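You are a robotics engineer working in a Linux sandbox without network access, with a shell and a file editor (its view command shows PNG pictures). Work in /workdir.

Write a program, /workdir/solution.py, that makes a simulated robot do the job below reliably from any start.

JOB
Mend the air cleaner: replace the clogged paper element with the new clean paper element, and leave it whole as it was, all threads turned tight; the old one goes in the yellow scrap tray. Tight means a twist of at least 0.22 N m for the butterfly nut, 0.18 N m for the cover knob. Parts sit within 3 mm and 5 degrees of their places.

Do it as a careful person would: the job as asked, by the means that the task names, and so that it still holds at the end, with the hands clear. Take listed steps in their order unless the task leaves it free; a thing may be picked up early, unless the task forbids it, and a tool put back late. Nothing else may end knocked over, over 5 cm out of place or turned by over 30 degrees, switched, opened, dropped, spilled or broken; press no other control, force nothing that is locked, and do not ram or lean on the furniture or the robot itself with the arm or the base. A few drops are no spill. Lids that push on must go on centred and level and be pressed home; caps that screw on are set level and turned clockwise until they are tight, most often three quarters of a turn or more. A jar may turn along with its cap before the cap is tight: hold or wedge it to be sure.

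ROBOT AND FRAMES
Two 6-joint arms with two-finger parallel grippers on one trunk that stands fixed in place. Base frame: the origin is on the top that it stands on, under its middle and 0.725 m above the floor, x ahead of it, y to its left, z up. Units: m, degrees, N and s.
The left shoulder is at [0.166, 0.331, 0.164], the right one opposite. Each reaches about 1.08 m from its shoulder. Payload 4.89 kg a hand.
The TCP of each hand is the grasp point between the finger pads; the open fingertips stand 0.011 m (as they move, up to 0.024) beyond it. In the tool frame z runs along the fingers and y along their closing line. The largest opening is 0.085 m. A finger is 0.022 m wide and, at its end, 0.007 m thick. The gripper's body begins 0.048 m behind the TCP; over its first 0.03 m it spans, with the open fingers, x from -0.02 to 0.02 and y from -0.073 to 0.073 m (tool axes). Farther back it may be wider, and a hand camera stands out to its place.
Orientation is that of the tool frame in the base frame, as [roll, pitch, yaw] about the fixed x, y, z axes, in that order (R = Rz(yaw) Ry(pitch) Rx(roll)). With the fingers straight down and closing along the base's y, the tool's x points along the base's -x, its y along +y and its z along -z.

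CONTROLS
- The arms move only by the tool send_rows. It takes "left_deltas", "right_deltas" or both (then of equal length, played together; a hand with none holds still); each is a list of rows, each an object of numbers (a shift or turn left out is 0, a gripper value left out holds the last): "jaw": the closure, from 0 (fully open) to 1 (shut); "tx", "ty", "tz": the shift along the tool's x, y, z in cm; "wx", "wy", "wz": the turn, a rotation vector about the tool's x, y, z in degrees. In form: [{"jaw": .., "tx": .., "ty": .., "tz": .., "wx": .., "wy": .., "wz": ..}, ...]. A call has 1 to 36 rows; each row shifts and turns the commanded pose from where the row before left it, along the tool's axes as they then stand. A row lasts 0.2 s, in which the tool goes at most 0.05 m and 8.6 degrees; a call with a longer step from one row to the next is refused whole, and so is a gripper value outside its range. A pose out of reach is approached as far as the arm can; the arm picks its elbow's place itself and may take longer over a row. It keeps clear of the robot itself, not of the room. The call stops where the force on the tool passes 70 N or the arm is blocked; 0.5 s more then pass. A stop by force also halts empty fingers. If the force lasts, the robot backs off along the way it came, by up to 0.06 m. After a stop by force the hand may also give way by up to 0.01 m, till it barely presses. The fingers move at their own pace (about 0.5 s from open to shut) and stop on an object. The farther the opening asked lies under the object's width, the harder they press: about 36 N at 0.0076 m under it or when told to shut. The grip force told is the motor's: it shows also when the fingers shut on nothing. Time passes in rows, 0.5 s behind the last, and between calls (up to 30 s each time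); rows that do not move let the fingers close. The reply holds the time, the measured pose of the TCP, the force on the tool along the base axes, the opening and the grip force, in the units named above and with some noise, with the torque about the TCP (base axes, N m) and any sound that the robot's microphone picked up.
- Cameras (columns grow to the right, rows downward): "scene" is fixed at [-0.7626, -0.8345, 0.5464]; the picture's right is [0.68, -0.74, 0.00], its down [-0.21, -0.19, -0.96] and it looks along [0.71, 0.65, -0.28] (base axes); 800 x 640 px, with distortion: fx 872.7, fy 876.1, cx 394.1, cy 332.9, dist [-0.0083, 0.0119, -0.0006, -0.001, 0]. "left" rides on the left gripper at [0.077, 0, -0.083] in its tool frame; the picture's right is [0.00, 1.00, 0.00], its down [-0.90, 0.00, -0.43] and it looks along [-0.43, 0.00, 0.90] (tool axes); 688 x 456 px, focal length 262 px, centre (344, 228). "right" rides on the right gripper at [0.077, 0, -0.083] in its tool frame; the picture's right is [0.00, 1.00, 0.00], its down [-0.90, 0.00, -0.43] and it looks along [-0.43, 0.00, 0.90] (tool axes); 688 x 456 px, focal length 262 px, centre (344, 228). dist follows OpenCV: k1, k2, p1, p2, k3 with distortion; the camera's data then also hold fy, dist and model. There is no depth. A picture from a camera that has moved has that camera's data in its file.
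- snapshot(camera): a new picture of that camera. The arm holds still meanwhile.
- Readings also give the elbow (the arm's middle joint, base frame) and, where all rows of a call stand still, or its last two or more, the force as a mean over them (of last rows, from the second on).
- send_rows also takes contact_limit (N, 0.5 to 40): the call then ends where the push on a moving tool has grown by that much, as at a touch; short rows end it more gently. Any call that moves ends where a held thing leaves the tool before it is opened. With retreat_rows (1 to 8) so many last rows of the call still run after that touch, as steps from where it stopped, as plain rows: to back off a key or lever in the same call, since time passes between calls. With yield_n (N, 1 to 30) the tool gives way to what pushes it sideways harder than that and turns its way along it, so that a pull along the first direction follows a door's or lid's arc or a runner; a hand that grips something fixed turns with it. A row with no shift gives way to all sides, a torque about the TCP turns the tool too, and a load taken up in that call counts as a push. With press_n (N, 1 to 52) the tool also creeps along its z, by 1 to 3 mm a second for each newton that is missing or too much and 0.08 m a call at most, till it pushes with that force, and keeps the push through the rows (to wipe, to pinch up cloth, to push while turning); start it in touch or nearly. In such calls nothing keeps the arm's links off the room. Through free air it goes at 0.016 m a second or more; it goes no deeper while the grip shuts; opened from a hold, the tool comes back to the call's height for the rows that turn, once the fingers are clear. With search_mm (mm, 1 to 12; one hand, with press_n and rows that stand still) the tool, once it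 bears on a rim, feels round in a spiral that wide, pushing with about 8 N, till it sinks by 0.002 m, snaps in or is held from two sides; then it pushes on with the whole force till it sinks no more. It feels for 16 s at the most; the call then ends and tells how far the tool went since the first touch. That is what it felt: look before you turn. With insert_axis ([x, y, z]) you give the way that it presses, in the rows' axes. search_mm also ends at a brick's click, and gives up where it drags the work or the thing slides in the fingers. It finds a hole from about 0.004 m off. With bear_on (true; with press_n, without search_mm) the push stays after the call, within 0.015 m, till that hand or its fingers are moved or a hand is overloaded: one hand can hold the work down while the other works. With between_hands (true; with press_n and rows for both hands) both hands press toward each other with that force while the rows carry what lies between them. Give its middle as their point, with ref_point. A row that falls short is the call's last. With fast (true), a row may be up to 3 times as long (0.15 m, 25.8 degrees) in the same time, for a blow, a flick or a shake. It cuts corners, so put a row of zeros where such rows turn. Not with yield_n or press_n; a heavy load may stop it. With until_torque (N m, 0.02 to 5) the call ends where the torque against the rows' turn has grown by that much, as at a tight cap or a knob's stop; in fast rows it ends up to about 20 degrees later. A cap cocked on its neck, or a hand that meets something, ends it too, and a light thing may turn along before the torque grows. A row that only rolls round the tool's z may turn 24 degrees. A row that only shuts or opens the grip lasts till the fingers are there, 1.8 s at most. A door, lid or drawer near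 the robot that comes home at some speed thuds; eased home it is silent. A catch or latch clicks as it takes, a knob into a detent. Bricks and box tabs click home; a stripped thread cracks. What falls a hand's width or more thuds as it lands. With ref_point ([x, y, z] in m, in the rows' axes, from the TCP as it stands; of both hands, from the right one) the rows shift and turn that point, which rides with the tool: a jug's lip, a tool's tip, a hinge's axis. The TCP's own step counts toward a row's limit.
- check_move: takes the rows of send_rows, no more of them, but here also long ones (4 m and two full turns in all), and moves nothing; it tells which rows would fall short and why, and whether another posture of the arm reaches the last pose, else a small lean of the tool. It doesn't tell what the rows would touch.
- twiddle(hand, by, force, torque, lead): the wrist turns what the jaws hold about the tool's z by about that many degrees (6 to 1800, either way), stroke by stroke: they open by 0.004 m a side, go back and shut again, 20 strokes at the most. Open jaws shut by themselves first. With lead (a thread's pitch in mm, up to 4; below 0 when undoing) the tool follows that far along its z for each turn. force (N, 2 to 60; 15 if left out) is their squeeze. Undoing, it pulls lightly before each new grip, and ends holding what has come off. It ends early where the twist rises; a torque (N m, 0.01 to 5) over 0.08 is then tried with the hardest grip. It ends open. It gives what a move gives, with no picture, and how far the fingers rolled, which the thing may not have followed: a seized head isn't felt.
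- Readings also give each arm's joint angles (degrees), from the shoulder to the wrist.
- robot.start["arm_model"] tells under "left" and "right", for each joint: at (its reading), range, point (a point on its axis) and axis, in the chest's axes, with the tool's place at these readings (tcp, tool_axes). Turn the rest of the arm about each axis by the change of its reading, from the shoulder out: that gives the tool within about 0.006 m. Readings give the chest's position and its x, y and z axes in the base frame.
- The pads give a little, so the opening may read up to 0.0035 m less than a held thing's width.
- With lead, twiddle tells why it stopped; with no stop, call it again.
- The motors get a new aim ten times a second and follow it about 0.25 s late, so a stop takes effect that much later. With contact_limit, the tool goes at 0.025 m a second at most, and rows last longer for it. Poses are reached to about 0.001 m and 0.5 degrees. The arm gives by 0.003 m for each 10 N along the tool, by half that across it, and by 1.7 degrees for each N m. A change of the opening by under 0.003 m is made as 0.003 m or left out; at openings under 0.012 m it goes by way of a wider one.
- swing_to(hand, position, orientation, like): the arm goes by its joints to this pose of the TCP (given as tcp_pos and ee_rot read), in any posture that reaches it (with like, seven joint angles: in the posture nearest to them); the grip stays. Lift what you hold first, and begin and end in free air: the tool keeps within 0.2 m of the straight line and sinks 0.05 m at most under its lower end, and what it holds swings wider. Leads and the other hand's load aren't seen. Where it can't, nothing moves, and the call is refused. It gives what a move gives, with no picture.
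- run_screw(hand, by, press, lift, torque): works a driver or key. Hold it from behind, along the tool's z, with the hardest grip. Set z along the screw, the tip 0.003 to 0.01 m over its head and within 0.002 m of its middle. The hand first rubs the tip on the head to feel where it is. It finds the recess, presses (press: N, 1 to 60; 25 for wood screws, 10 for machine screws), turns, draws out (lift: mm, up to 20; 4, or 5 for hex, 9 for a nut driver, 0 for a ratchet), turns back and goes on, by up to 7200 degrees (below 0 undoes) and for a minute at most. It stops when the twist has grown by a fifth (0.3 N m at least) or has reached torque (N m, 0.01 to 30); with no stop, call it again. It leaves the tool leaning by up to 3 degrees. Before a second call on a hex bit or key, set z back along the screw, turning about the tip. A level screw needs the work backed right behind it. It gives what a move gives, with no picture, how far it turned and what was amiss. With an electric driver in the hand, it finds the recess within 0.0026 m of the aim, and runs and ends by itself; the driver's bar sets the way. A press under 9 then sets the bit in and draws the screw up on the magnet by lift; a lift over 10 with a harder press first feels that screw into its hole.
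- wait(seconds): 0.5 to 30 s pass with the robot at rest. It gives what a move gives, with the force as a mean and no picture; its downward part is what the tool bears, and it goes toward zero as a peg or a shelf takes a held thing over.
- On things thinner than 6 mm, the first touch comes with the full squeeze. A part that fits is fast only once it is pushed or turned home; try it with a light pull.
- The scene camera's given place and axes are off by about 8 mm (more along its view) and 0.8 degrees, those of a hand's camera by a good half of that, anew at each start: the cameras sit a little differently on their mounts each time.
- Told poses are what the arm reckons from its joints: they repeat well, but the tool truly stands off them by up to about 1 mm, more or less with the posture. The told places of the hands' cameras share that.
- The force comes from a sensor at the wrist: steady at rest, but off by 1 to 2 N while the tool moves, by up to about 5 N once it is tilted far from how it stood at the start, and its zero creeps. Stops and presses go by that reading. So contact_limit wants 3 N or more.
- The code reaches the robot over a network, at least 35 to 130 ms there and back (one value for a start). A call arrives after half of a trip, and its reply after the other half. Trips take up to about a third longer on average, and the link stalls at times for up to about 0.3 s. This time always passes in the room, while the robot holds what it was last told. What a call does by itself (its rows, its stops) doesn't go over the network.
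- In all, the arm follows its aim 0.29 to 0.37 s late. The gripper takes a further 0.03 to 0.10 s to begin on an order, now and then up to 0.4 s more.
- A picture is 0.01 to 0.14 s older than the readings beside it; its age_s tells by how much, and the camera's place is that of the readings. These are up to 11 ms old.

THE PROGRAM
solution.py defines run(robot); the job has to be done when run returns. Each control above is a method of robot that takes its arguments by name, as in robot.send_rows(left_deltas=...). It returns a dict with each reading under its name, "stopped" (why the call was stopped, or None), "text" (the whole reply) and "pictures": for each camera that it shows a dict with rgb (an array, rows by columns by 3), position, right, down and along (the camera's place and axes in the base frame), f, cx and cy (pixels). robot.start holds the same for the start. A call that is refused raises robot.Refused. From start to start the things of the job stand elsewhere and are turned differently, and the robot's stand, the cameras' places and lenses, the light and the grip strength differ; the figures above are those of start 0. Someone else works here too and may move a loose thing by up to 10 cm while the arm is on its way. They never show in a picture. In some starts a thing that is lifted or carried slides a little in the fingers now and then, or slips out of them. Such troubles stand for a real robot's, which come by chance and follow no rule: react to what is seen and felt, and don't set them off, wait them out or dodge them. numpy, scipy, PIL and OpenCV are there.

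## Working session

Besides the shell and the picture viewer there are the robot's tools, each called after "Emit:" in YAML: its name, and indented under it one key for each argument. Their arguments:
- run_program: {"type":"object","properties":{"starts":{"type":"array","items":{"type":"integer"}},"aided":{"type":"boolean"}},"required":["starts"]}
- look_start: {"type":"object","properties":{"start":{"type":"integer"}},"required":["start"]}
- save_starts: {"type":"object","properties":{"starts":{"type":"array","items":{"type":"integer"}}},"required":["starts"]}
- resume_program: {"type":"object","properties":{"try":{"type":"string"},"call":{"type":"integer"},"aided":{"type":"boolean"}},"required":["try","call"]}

Start 0 reads:
time_s: 0.0
left_tcp_pos: [0.4379, 0.6619, 0.3522]
left_ee_rot: [180.0, 0.0, 180.0]
left_ft_force: [-0.2, 0.3, -0.2]
left_ft_torque: [-0.05, -0.03, 0.0]
left_opening: 0.0852
left_finger_force: 0.1
left_joint angles: [-50.0, -8.6, 0.0, 97.1, 88.5, 90.0, -50.0]
left_elbow: [0.0248, 0.3669, 0.5841]
right_tcp_pos: [0.5133, -0.2816, 0.3525]
right_ee_rot: [-180.0, 0.0, -180.0]
right_ft_force: [0.1, 0.2, -0.1]
right_ft_torque: [-0.03, 0.01, 0.0]
right_opening: 0.0852
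right_finger_force: 0.0
right_joint angles: [0.5, -5.1, 0.0, 94.0, 89.0, 90.0, 0.5]
right_elbow: [0.023, -0.4129, 0.587]
chest position: [-0.0002, -0.0, 0.1638]
chest axes: [[1.0, 0.0, 0.0], [0.0, 1.0, 0.0], [0.0, 0.0, 1.0]]
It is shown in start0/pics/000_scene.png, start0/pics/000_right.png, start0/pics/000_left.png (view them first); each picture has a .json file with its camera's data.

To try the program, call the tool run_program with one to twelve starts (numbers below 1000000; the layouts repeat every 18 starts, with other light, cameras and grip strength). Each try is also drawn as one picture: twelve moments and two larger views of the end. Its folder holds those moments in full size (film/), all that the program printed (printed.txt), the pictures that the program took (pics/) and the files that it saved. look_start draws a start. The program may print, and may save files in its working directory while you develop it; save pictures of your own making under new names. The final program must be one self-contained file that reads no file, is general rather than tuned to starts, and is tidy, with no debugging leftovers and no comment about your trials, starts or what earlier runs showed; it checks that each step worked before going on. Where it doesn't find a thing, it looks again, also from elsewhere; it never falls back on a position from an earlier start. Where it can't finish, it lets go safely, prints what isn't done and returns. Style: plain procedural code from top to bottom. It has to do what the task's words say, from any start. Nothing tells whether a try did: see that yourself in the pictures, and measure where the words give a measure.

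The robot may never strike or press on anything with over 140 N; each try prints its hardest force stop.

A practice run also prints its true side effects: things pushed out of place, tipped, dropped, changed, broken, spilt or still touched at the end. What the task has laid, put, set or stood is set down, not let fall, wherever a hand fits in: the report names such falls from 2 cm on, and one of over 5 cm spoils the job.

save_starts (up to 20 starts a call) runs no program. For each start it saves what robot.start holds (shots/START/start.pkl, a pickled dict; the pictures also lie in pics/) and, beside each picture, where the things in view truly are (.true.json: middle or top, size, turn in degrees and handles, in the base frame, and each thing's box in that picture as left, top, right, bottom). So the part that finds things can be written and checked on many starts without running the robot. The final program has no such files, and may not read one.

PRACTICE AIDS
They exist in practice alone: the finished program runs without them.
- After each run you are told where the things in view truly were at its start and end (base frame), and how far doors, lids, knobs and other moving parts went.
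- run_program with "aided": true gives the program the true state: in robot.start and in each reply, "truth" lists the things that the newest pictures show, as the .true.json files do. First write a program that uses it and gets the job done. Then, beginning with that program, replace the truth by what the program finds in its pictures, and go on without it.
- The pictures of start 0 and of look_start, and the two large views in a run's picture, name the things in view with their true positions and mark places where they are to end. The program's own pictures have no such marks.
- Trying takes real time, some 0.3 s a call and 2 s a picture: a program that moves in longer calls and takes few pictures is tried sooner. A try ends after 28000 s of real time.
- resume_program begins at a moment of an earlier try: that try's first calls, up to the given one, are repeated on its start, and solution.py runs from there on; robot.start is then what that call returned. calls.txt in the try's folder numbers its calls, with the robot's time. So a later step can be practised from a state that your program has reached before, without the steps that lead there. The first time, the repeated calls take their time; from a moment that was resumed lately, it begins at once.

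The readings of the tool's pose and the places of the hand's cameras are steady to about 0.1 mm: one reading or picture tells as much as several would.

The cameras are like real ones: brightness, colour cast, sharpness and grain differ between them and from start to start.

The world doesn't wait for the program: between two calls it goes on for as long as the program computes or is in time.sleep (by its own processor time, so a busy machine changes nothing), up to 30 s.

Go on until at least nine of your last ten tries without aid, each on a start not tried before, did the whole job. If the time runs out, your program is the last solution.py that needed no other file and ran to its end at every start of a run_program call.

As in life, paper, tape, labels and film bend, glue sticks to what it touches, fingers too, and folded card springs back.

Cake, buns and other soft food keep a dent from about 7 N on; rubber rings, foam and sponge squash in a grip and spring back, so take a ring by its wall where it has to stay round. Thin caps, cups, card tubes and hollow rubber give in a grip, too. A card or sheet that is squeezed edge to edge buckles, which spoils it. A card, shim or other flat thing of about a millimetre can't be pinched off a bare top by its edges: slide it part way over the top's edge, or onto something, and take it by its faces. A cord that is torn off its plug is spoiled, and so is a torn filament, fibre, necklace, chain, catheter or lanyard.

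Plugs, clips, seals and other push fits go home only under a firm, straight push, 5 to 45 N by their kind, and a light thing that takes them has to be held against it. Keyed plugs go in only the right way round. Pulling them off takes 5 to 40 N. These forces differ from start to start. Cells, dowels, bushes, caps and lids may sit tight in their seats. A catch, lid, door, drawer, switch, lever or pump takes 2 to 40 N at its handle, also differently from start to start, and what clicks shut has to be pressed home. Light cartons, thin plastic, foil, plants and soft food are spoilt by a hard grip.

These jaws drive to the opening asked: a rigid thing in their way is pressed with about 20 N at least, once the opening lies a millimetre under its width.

```bash
cd /workdir; ls -laR . | head -50; for f in start0/pics/*.json; do echo $f; cat $f; echo; done; nproc; python3 -c "import cv2, scipy, numpy; print(cv2.__version__, scipy.__version__, numpy.__version__)"
```

```text
.:
total 16
drwxr-xr-x  4 agent agent 4096 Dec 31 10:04 .
drwxr-xr-x 22 root  root  4096 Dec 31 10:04 ..
drwxr-xr-x  2 agent agent 4096 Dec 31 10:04 pics
drwxr-xr-x  3 agent agent 4096 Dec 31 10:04 start0

./pics:
total 8
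drwxr-xr-x 2 agent agent 4096 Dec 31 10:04 .
drwxr-xr-x 4 agent agent 4096 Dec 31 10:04 ..

./start0:
total 12
drwxr-xr-x 3 agent agent 4096 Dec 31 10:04 .
drwxr-xr-x 4 agent agent 4096 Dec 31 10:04 ..
drwxr-xr-x 2 agent agent 4096 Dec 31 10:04 pics

./start0/pics:
total 1472
drwxr-xr-x 2 agent agent   4096 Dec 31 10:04 .
drwxr-xr-x 3 agent agent   4096 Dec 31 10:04 ..
-rw-r--r-- 1 agent agent    196 Jan  1  1970 000_left.json
-rw-r--r-- 1 agent agent 342147 Jan  1  1970 000_left.png
-rw-r--r-- 1 agent agent    194 Jan  1  1970 000_right.json
-rw-r--r-- 1 agent agent 358595 Jan  1  1970 000_right.png
-rw-r--r-- 1 agent agent    276 Jan  1  1970 000_scene.json
-rw-r--r-- 1 agent agent 779367 Jan  1  1970 000_scene.png
start0/pics/000_left.json
{"position": [0.3616, 0.6615, 0.4352], "right": [0.0003, 1.0, -0.0004], "down": [0.9036, -0.0001, 0.4284], "along": [0.4284, -0.0005, -0.9036], "f": 262.2, "cx": 344.0, "cy": 228.0, "age_s": 0.02}
start0/pics/000_right.json
{"position": [0.4365, -0.2819, 0.4357], "right": [0.0005, 1.0, 0.0007], "down": [0.9033, -0.0008, 0.429], "along": [0.429, 0.0003, -0.9033], "f": 262.2, "cx": 344.0, "cy": 228.0, "age_s": 0.027}
start0/pics/000_scene.json
{"position": [-0.7626, -0.8345, 0.5464], "right": [0.6768, -0.7361, 0.0], "down": [-0.2051, -0.1886, -0.9604], "along": [0.707, 0.65, -0.2786], "f": 872.7, "cx": 394.1, "cy": 332.9, "fy": 876.1, "dist": [-0.0083, 0.0119, -0.0006, -0.001, 0], "model": "radial", "age_s": 0.023}
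2
4.12.0 1.16.1 2.3.5
```

View /workdir/start0/pics/000_scene.png

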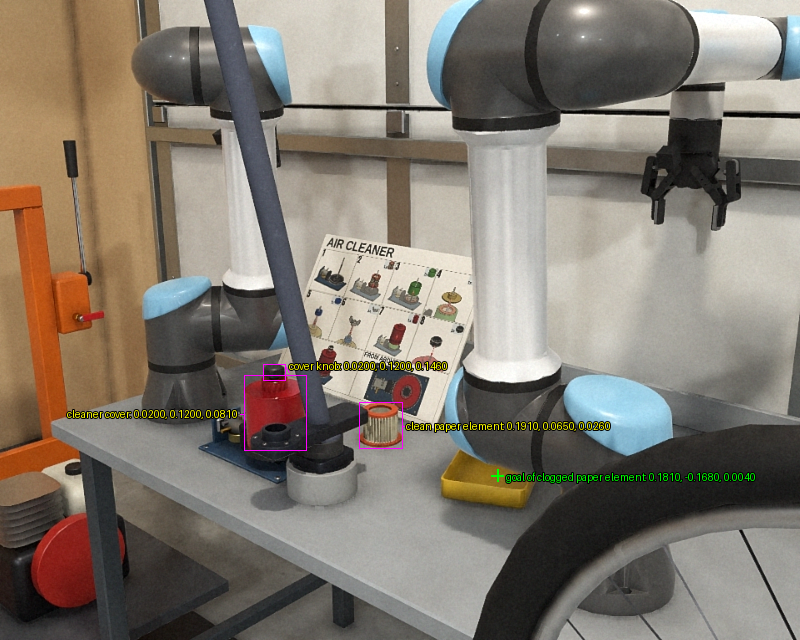

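View /workdir/start0/pics/000_right.png

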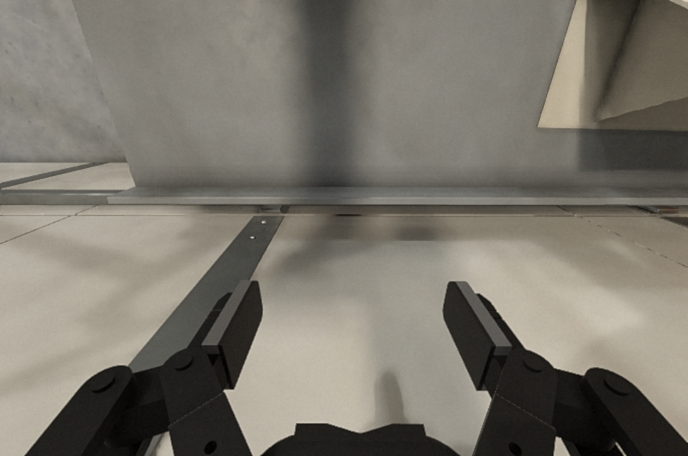

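View /workdir/start0/pics/000_left.png

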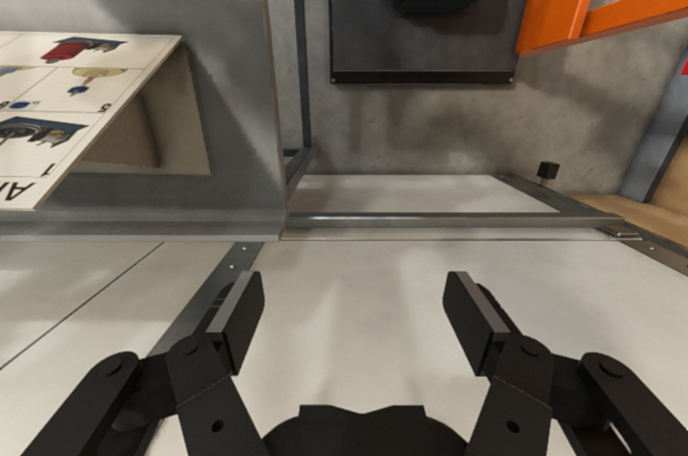

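Emit:
save_starts:
  starts: [0,1,2,3,4,5,6,7,8,9,10,11,12,13,14,15,16,17]

```text
shots/0: start.pkl, pics/000_scene.true.json, pics/000_right.true.json, pics/000_left.true.json
shots/1: start.pkl, pics/000_scene.true.json, pics/000_right.true.json, pics/000_left.true.json
shots/2: start.pkl, pics/000_scene.true.json, pics/000_right.true.json, pics/000_left.true.json
shots/3: start.pkl, pics/000_scene.true.json, pics/000_right.true.json, pics/000_left.true.json
shots/4: start.pkl, pics/000_scene.true.json, pics/000_right.true.json, pics/000_left.true.json
shots/5: start.pkl, pics/000_scene.true.json, pics/000_right.true.json, pics/000_left.true.json
shots/6: start.pkl, pics/000_scene.true.json, pics/000_right.true.json, pics/000_left.true.json
shots/7: start.pkl, pics/000_scene.true.json, pics/000_right.true.json, pics/000_left.true.json
shots/8: start.pkl, pics/000_scene.true.json, pics/000_right.true.json, pics/000_left.true.json
shots/9: start.pkl, pics/000_scene.true.json, pics/000_right.true.json, pics/000_left.true.json
shots/10: start.pkl, pics/000_scene.true.json, pics/000_right.true.json, pics/000_left.true.json
shots/11: start.pkl, pics/000_scene.true.json, pics/000_right.true.json, pics/000_left.true.json
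shots/12: start.pkl, pics/000_scene.true.json, pics/000_right.true.json, pics/000_left.true.json
shots/13: start.pkl, pics/000_scene.true.json, pics/000_right.true.json, pics/000_left.true.json
shots/14: start.pkl, pics/000_scene.true.json, pics/000_right.true.json, pics/000_left.true.json
shots/15: start.pkl, pics/000_scene.true.json, pics/000_right.true.json, pics/000_left.true.json
shots/16: start.pkl, pics/000_scene.true.json, pics/000_right.true.json, pics/000_left.true.json
shots/17: start.pkl, pics/000_scene.true.json, pics/000_right.true.json, pics/000_left.true.json
```

```bash
cd /workdir; python3 -c "
from PIL import Image
im=Image.open('start0/pics/000_scene.png').crop((180,220,560,520)).resize((1520,1200),Image.LANCZOS); im.save('/tmp/c.png')"
```

```text
(no output)
```

View /tmp/c.png

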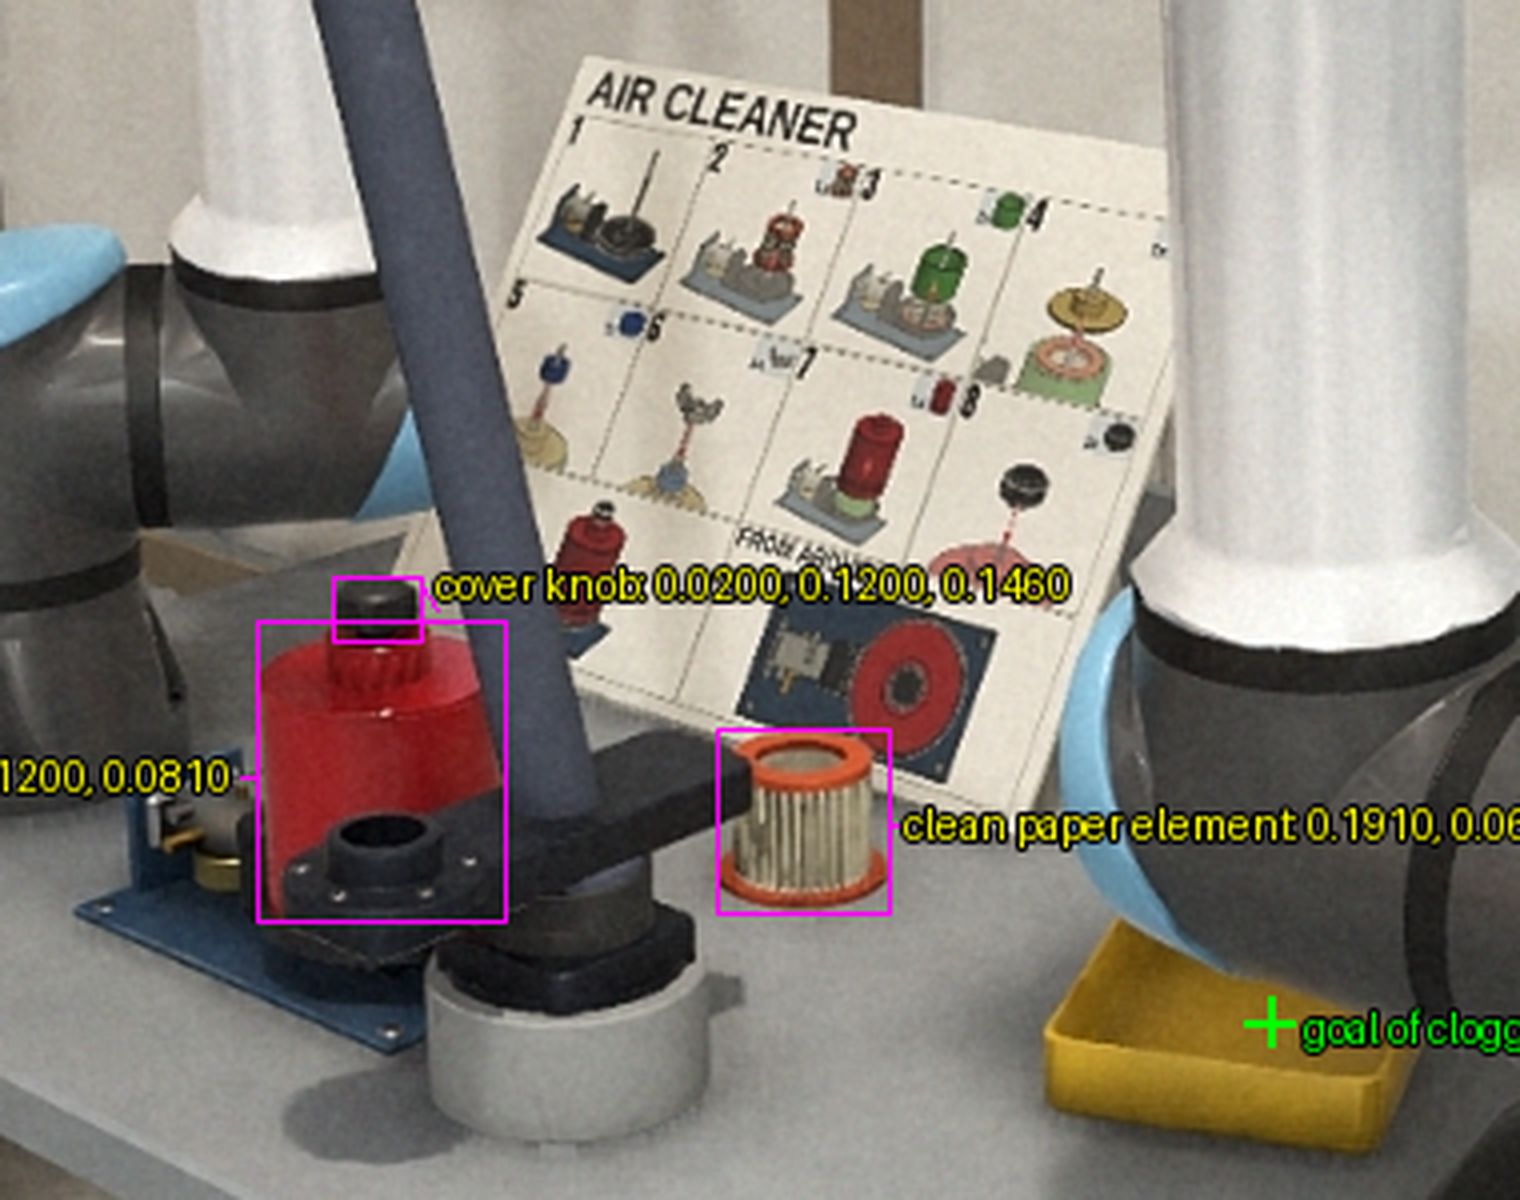

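```bash
cd /workdir; cat shots/0/pics/000_scene.true.json; echo; cat shots/0/pics/000_left.true.json; echo; python3 -c "
import pickle,pprint
s=pickle.load(open('shots/0/start.pkl','rb'))
for k,v in s.items():
    if k=='pictures':
        for c,p in v.items(): print(c,{a:(b if a!='rgb' else b.shape) for a,b in p.items()})
    else: print(k); pprint.pprint(v,width=200)
"
```

```text
{"time_s": 0.0, "things": [{"name": "clean paper element", "centre": [0.191, 0.065, 0.026], "size": [0.07, 0.07, 0.052], "yaw": 109.0, "tilt": 0, "foot_top_z": [0.0, 0.052], "box": [359, 402, 402, 448]}, {"name": "cleaner cover", "centre": [0.02, 0.12, 0.081], "size": [0.09, 0.09, 0.11], "yaw": -90.0, "tilt": 0, "foot_top_z": [0.026, 0.136], "box": [244, 375, 306, 450]}, {"name": "cover knob", "centre": [0.02, 0.12, 0.146], "size": [0.032, 0.03, 0.019], "yaw": -90.0, "tilt": 0, "foot_top_z": [0.136, 0.155], "box": [263, 364, 285, 380]}, {"name": "air scrap", "top": [0.181, -0.168, 0.004], "size": [0.144, 0.114], "yaw": 24.0}]}
{"time_s": 0.0, "things": [{"name": "clean paper element", "centre": [0.191, 0.065, 0.026], "size": [0.07, 0.07, 0.052], "yaw": 109.0, "tilt": 0, "foot_top_z": [0.0, 0.052]}, {"name": "cleaner cover", "centre": [0.02, 0.12, 0.081], "size": [0.09, 0.09, 0.11], "yaw": -90.0, "tilt": 0, "foot_top_z": [0.026, 0.136]}, {"name": "cover knob", "centre": [0.02, 0.12, 0.146], "size": [0.032, 0.03, 0.019], "yaw": -90.0, "tilt": 0, "foot_top_z": [0.136, 0.155]}, {"name": "air scrap", "top": [0.181, -0.168, 0.004], "size": [0.144, 0.114], "yaw": 24.0}]}
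stopped
None
text
('time_s: 0.0\n'
 'left_tcp_pos: [0.4379, 0.6619, 0.3522]\n'
 'left_ee_rot: [180.0, 0.0, 180.0]\n'
 'left_ft_force: [-0.2, 0.3, -0.2]\n'
 'left_ft_torque: [-0.05, -0.03, 0.0]\n'
 'left_opening: 0.0852\n'
 'left_finger_force: 0.1\n'
 'left_joint angles: [-50.0, -8.6, 0.0, 97.1, 88.5, 90.0, -50.0]\n'
 'left_elbow: [0.0248, 0.3669, 0.5841]\n'
 'right_tcp_pos: [0.5133, -0.2816, 0.3525]\n'
 'right_ee_rot: [-180.0, 0.0, -180.0]\n'
 'right_ft_force: [0.1, 0.2, -0.1]\n'
 'right_ft_torque: [-0.03, 0.01, 0.0]\n'
 'right_opening: 0.0852\n'
 'right_finger_force: 0.0\n'
 'right_joint angles: [0.5, -5.1, 0.0, 94.0, 89.0, 90.0, 0.5]\n'
 'right_elbow: [0.023, -0.4129, 0.587]\n'
 'chest position: [-0.0002, -0.0, 0.1638]\n'
 'chest axes: [[1.0, 0.0, 0.0], [0.0, 1.0, 0.0], [0.0, 0.0, 1.0]]')
time_s
0.0
left_tcp_pos
[0.4379, 0.6619, 0.3522]
left_ee_rot
[180.0, 0.0, 180.0]
left_ft_force
[-0.2, 0.3, -0.2]
left_ft_torque
[-0.05, -0.03, 0.0]
left_opening
0.0852
left_finger_force
0.1
left_joint angles
[-50.0, -8.6, 0.0, 97.1, 88.5, 90.0, -50.0]
left_elbow
[0.0248, 0.3669, 0.5841]
right_tcp_pos
[0.5133, -0.2816, 0.3525]
right_ee_rot
[-180.0, 0.0, -180.0]
right_ft_force
[0.1, 0.2, -0.1]
right_ft_torque
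[-0.03, 0.01, 0.0]
right_opening
0.0852
right_finger_force
0.0
right_joint angles
[0.5, -5.1, 0.0, 94.0, 89.0, 90.0, 0.5]
right_elbow
[0.023, -0.4129, 0.587]
chest position
[-0.0002, -0.0, 0.1638]
chest axes
[[1.0, 0.0, 0.0], [0.0, 1.0, 0.0], [0.0, 0.0, 1.0]]
scene {'position': array([-0.7626, -0.8345,  0.5464]), 'right': array([ 0.6768, -0.7361,  0.    ]), 'down': array([-0.2051, -0.1886, -0.9604]), 'along': array([ 0.707 ,  0.65  , -0.2786]), 'f': 872.7, 'cx': 394.1, 'cy': 332.9, 'fy': 876.1, 'dist': array([-0.0083,  0.0119, -0.0006, -0.001 ,  0.    ]), 'model': 'radial', 'age_s': 0.023, 'rgb': (640, 800, 3)}
right {'position': array([ 0.4365, -0.2819,  0.4357]), 'right': array([5.e-04, 1.e+00, 7.e-04]), 'down': array([ 9.033e-01, -8.000e-04,  4.290e-01]), 'along': array([ 4.290e-01,  3.000e-04, -9.033e-01]), 'f': 262.2, 'cx': 344.0, 'cy': 228.0, 'age_s': 0.027, 'rgb': (456, 688, 3)}
left {'position': array([0.3616, 0.6615, 0.4352]), 'right': array([ 3.e-04,  1.e+00, -4.e-04]), 'down': array([ 9.036e-01, -1.000e-04,  4.284e-01]), 'along': array([ 4.284e-01, -5.000e-04, -9.036e-01]), 'f': 262.2, 'cx': 344.0, 'cy': 228.0, 'age_s': 0.02, 'rgb': (456, 688, 3)}
arm_model
{'left': {'at': [-49.99, -8.58, 0.01, 97.1, 88.49, 89.98, -49.98],
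          'axis': [[0.0, 0.0, -1.0], [-0.7659, 0.643, 0.0], [0.0, 0.0, 0.0], [-0.7659, 0.643, 0.0], [0.7659, -0.643, 0.0], [0.643, 0.7659, -0.0006], [0.0001, 0.0007, 1.0]],
          'point': [[0.06, 0.42, 0.0], [0.1657, 0.3313, 0.0], [0.1657, 0.3313, 0.0], [0.0246, 0.3669, 0.4203], [0.2765, 0.6671, 0.4304], [0.3738, 0.5854, 0.4304], [0.4381, 0.6619, 0.3303]],
          'range': [[-170.0, 170.0], [-95.0, 112.0], [0.0, 0.0], [2.0, 164.0], [-66.0, 273.0], [-170.0, 170.0], [-175.0, 175.0]],
          'slides': [False, False, False, False, False, False, False],
          'tcp': [0.4381, 0.6618, 0.1883],
          'tool_axes': [[-1.0, 0.0, 0.0001], [0.0, 1.0, -0.0007], [-0.0001, -0.0007, -1.0]]},
 'right': {'at': [0.52, -5.05, 0.0, 94.01, 88.96, 89.99, 0.51],
           'axis': [[0.0, 0.0, 1.0], [-0.0091, 1.0, 0.0], [0.0, 0.0, 0.0], [-0.0091, 1.0, 0.0], [0.0091, -1.0, 0.0], [-1.0, -0.0091, -0.0001], [0.0001, 0.0002, -1.0]],
           'point': [[0.06, -0.42, 0.0], [0.0587, -0.282, 0.0], [0.0587, -0.282, 0.0], [0.0225, -0.4133, 0.4234], [0.4144, -0.4098, 0.4305], [0.4133, -0.2828, 0.4305], [0.5133, -0.2819, 0.3305]],
           'range': [[-170.0, 170.0], [-95.0, 112.0], [0.0, 0.0], [2.0, 164.0], [-66.0, 273.0], [-170.0, 170.0], [-175.0, 175.0]],
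           'slides': [False, False, False, False, False, False, False],
           'tcp': [0.5133, -0.2818, 0.1885],
           'tool_axes': [[-1.0, -0.0002, -0.0001], [-0.0002, 1.0, 0.0002], [0.0001, 0.0002, -1.0]]}}
```

```bash
cd /workdir; python3 -c "
from PIL import Image
for k in range(2):
    M=Image.new('RGB',(1980,1584))
    for i in range(9):
        im=Image.open(f'shots/{k*9+i}/pics/000_scene.png').resize((660,528),Image.LANCZOS)
        M.paste(im,(i%3*660,i//3*528))
    M.save(f'/tmp/m{k}.png')
"
```

```text
(no output)
```

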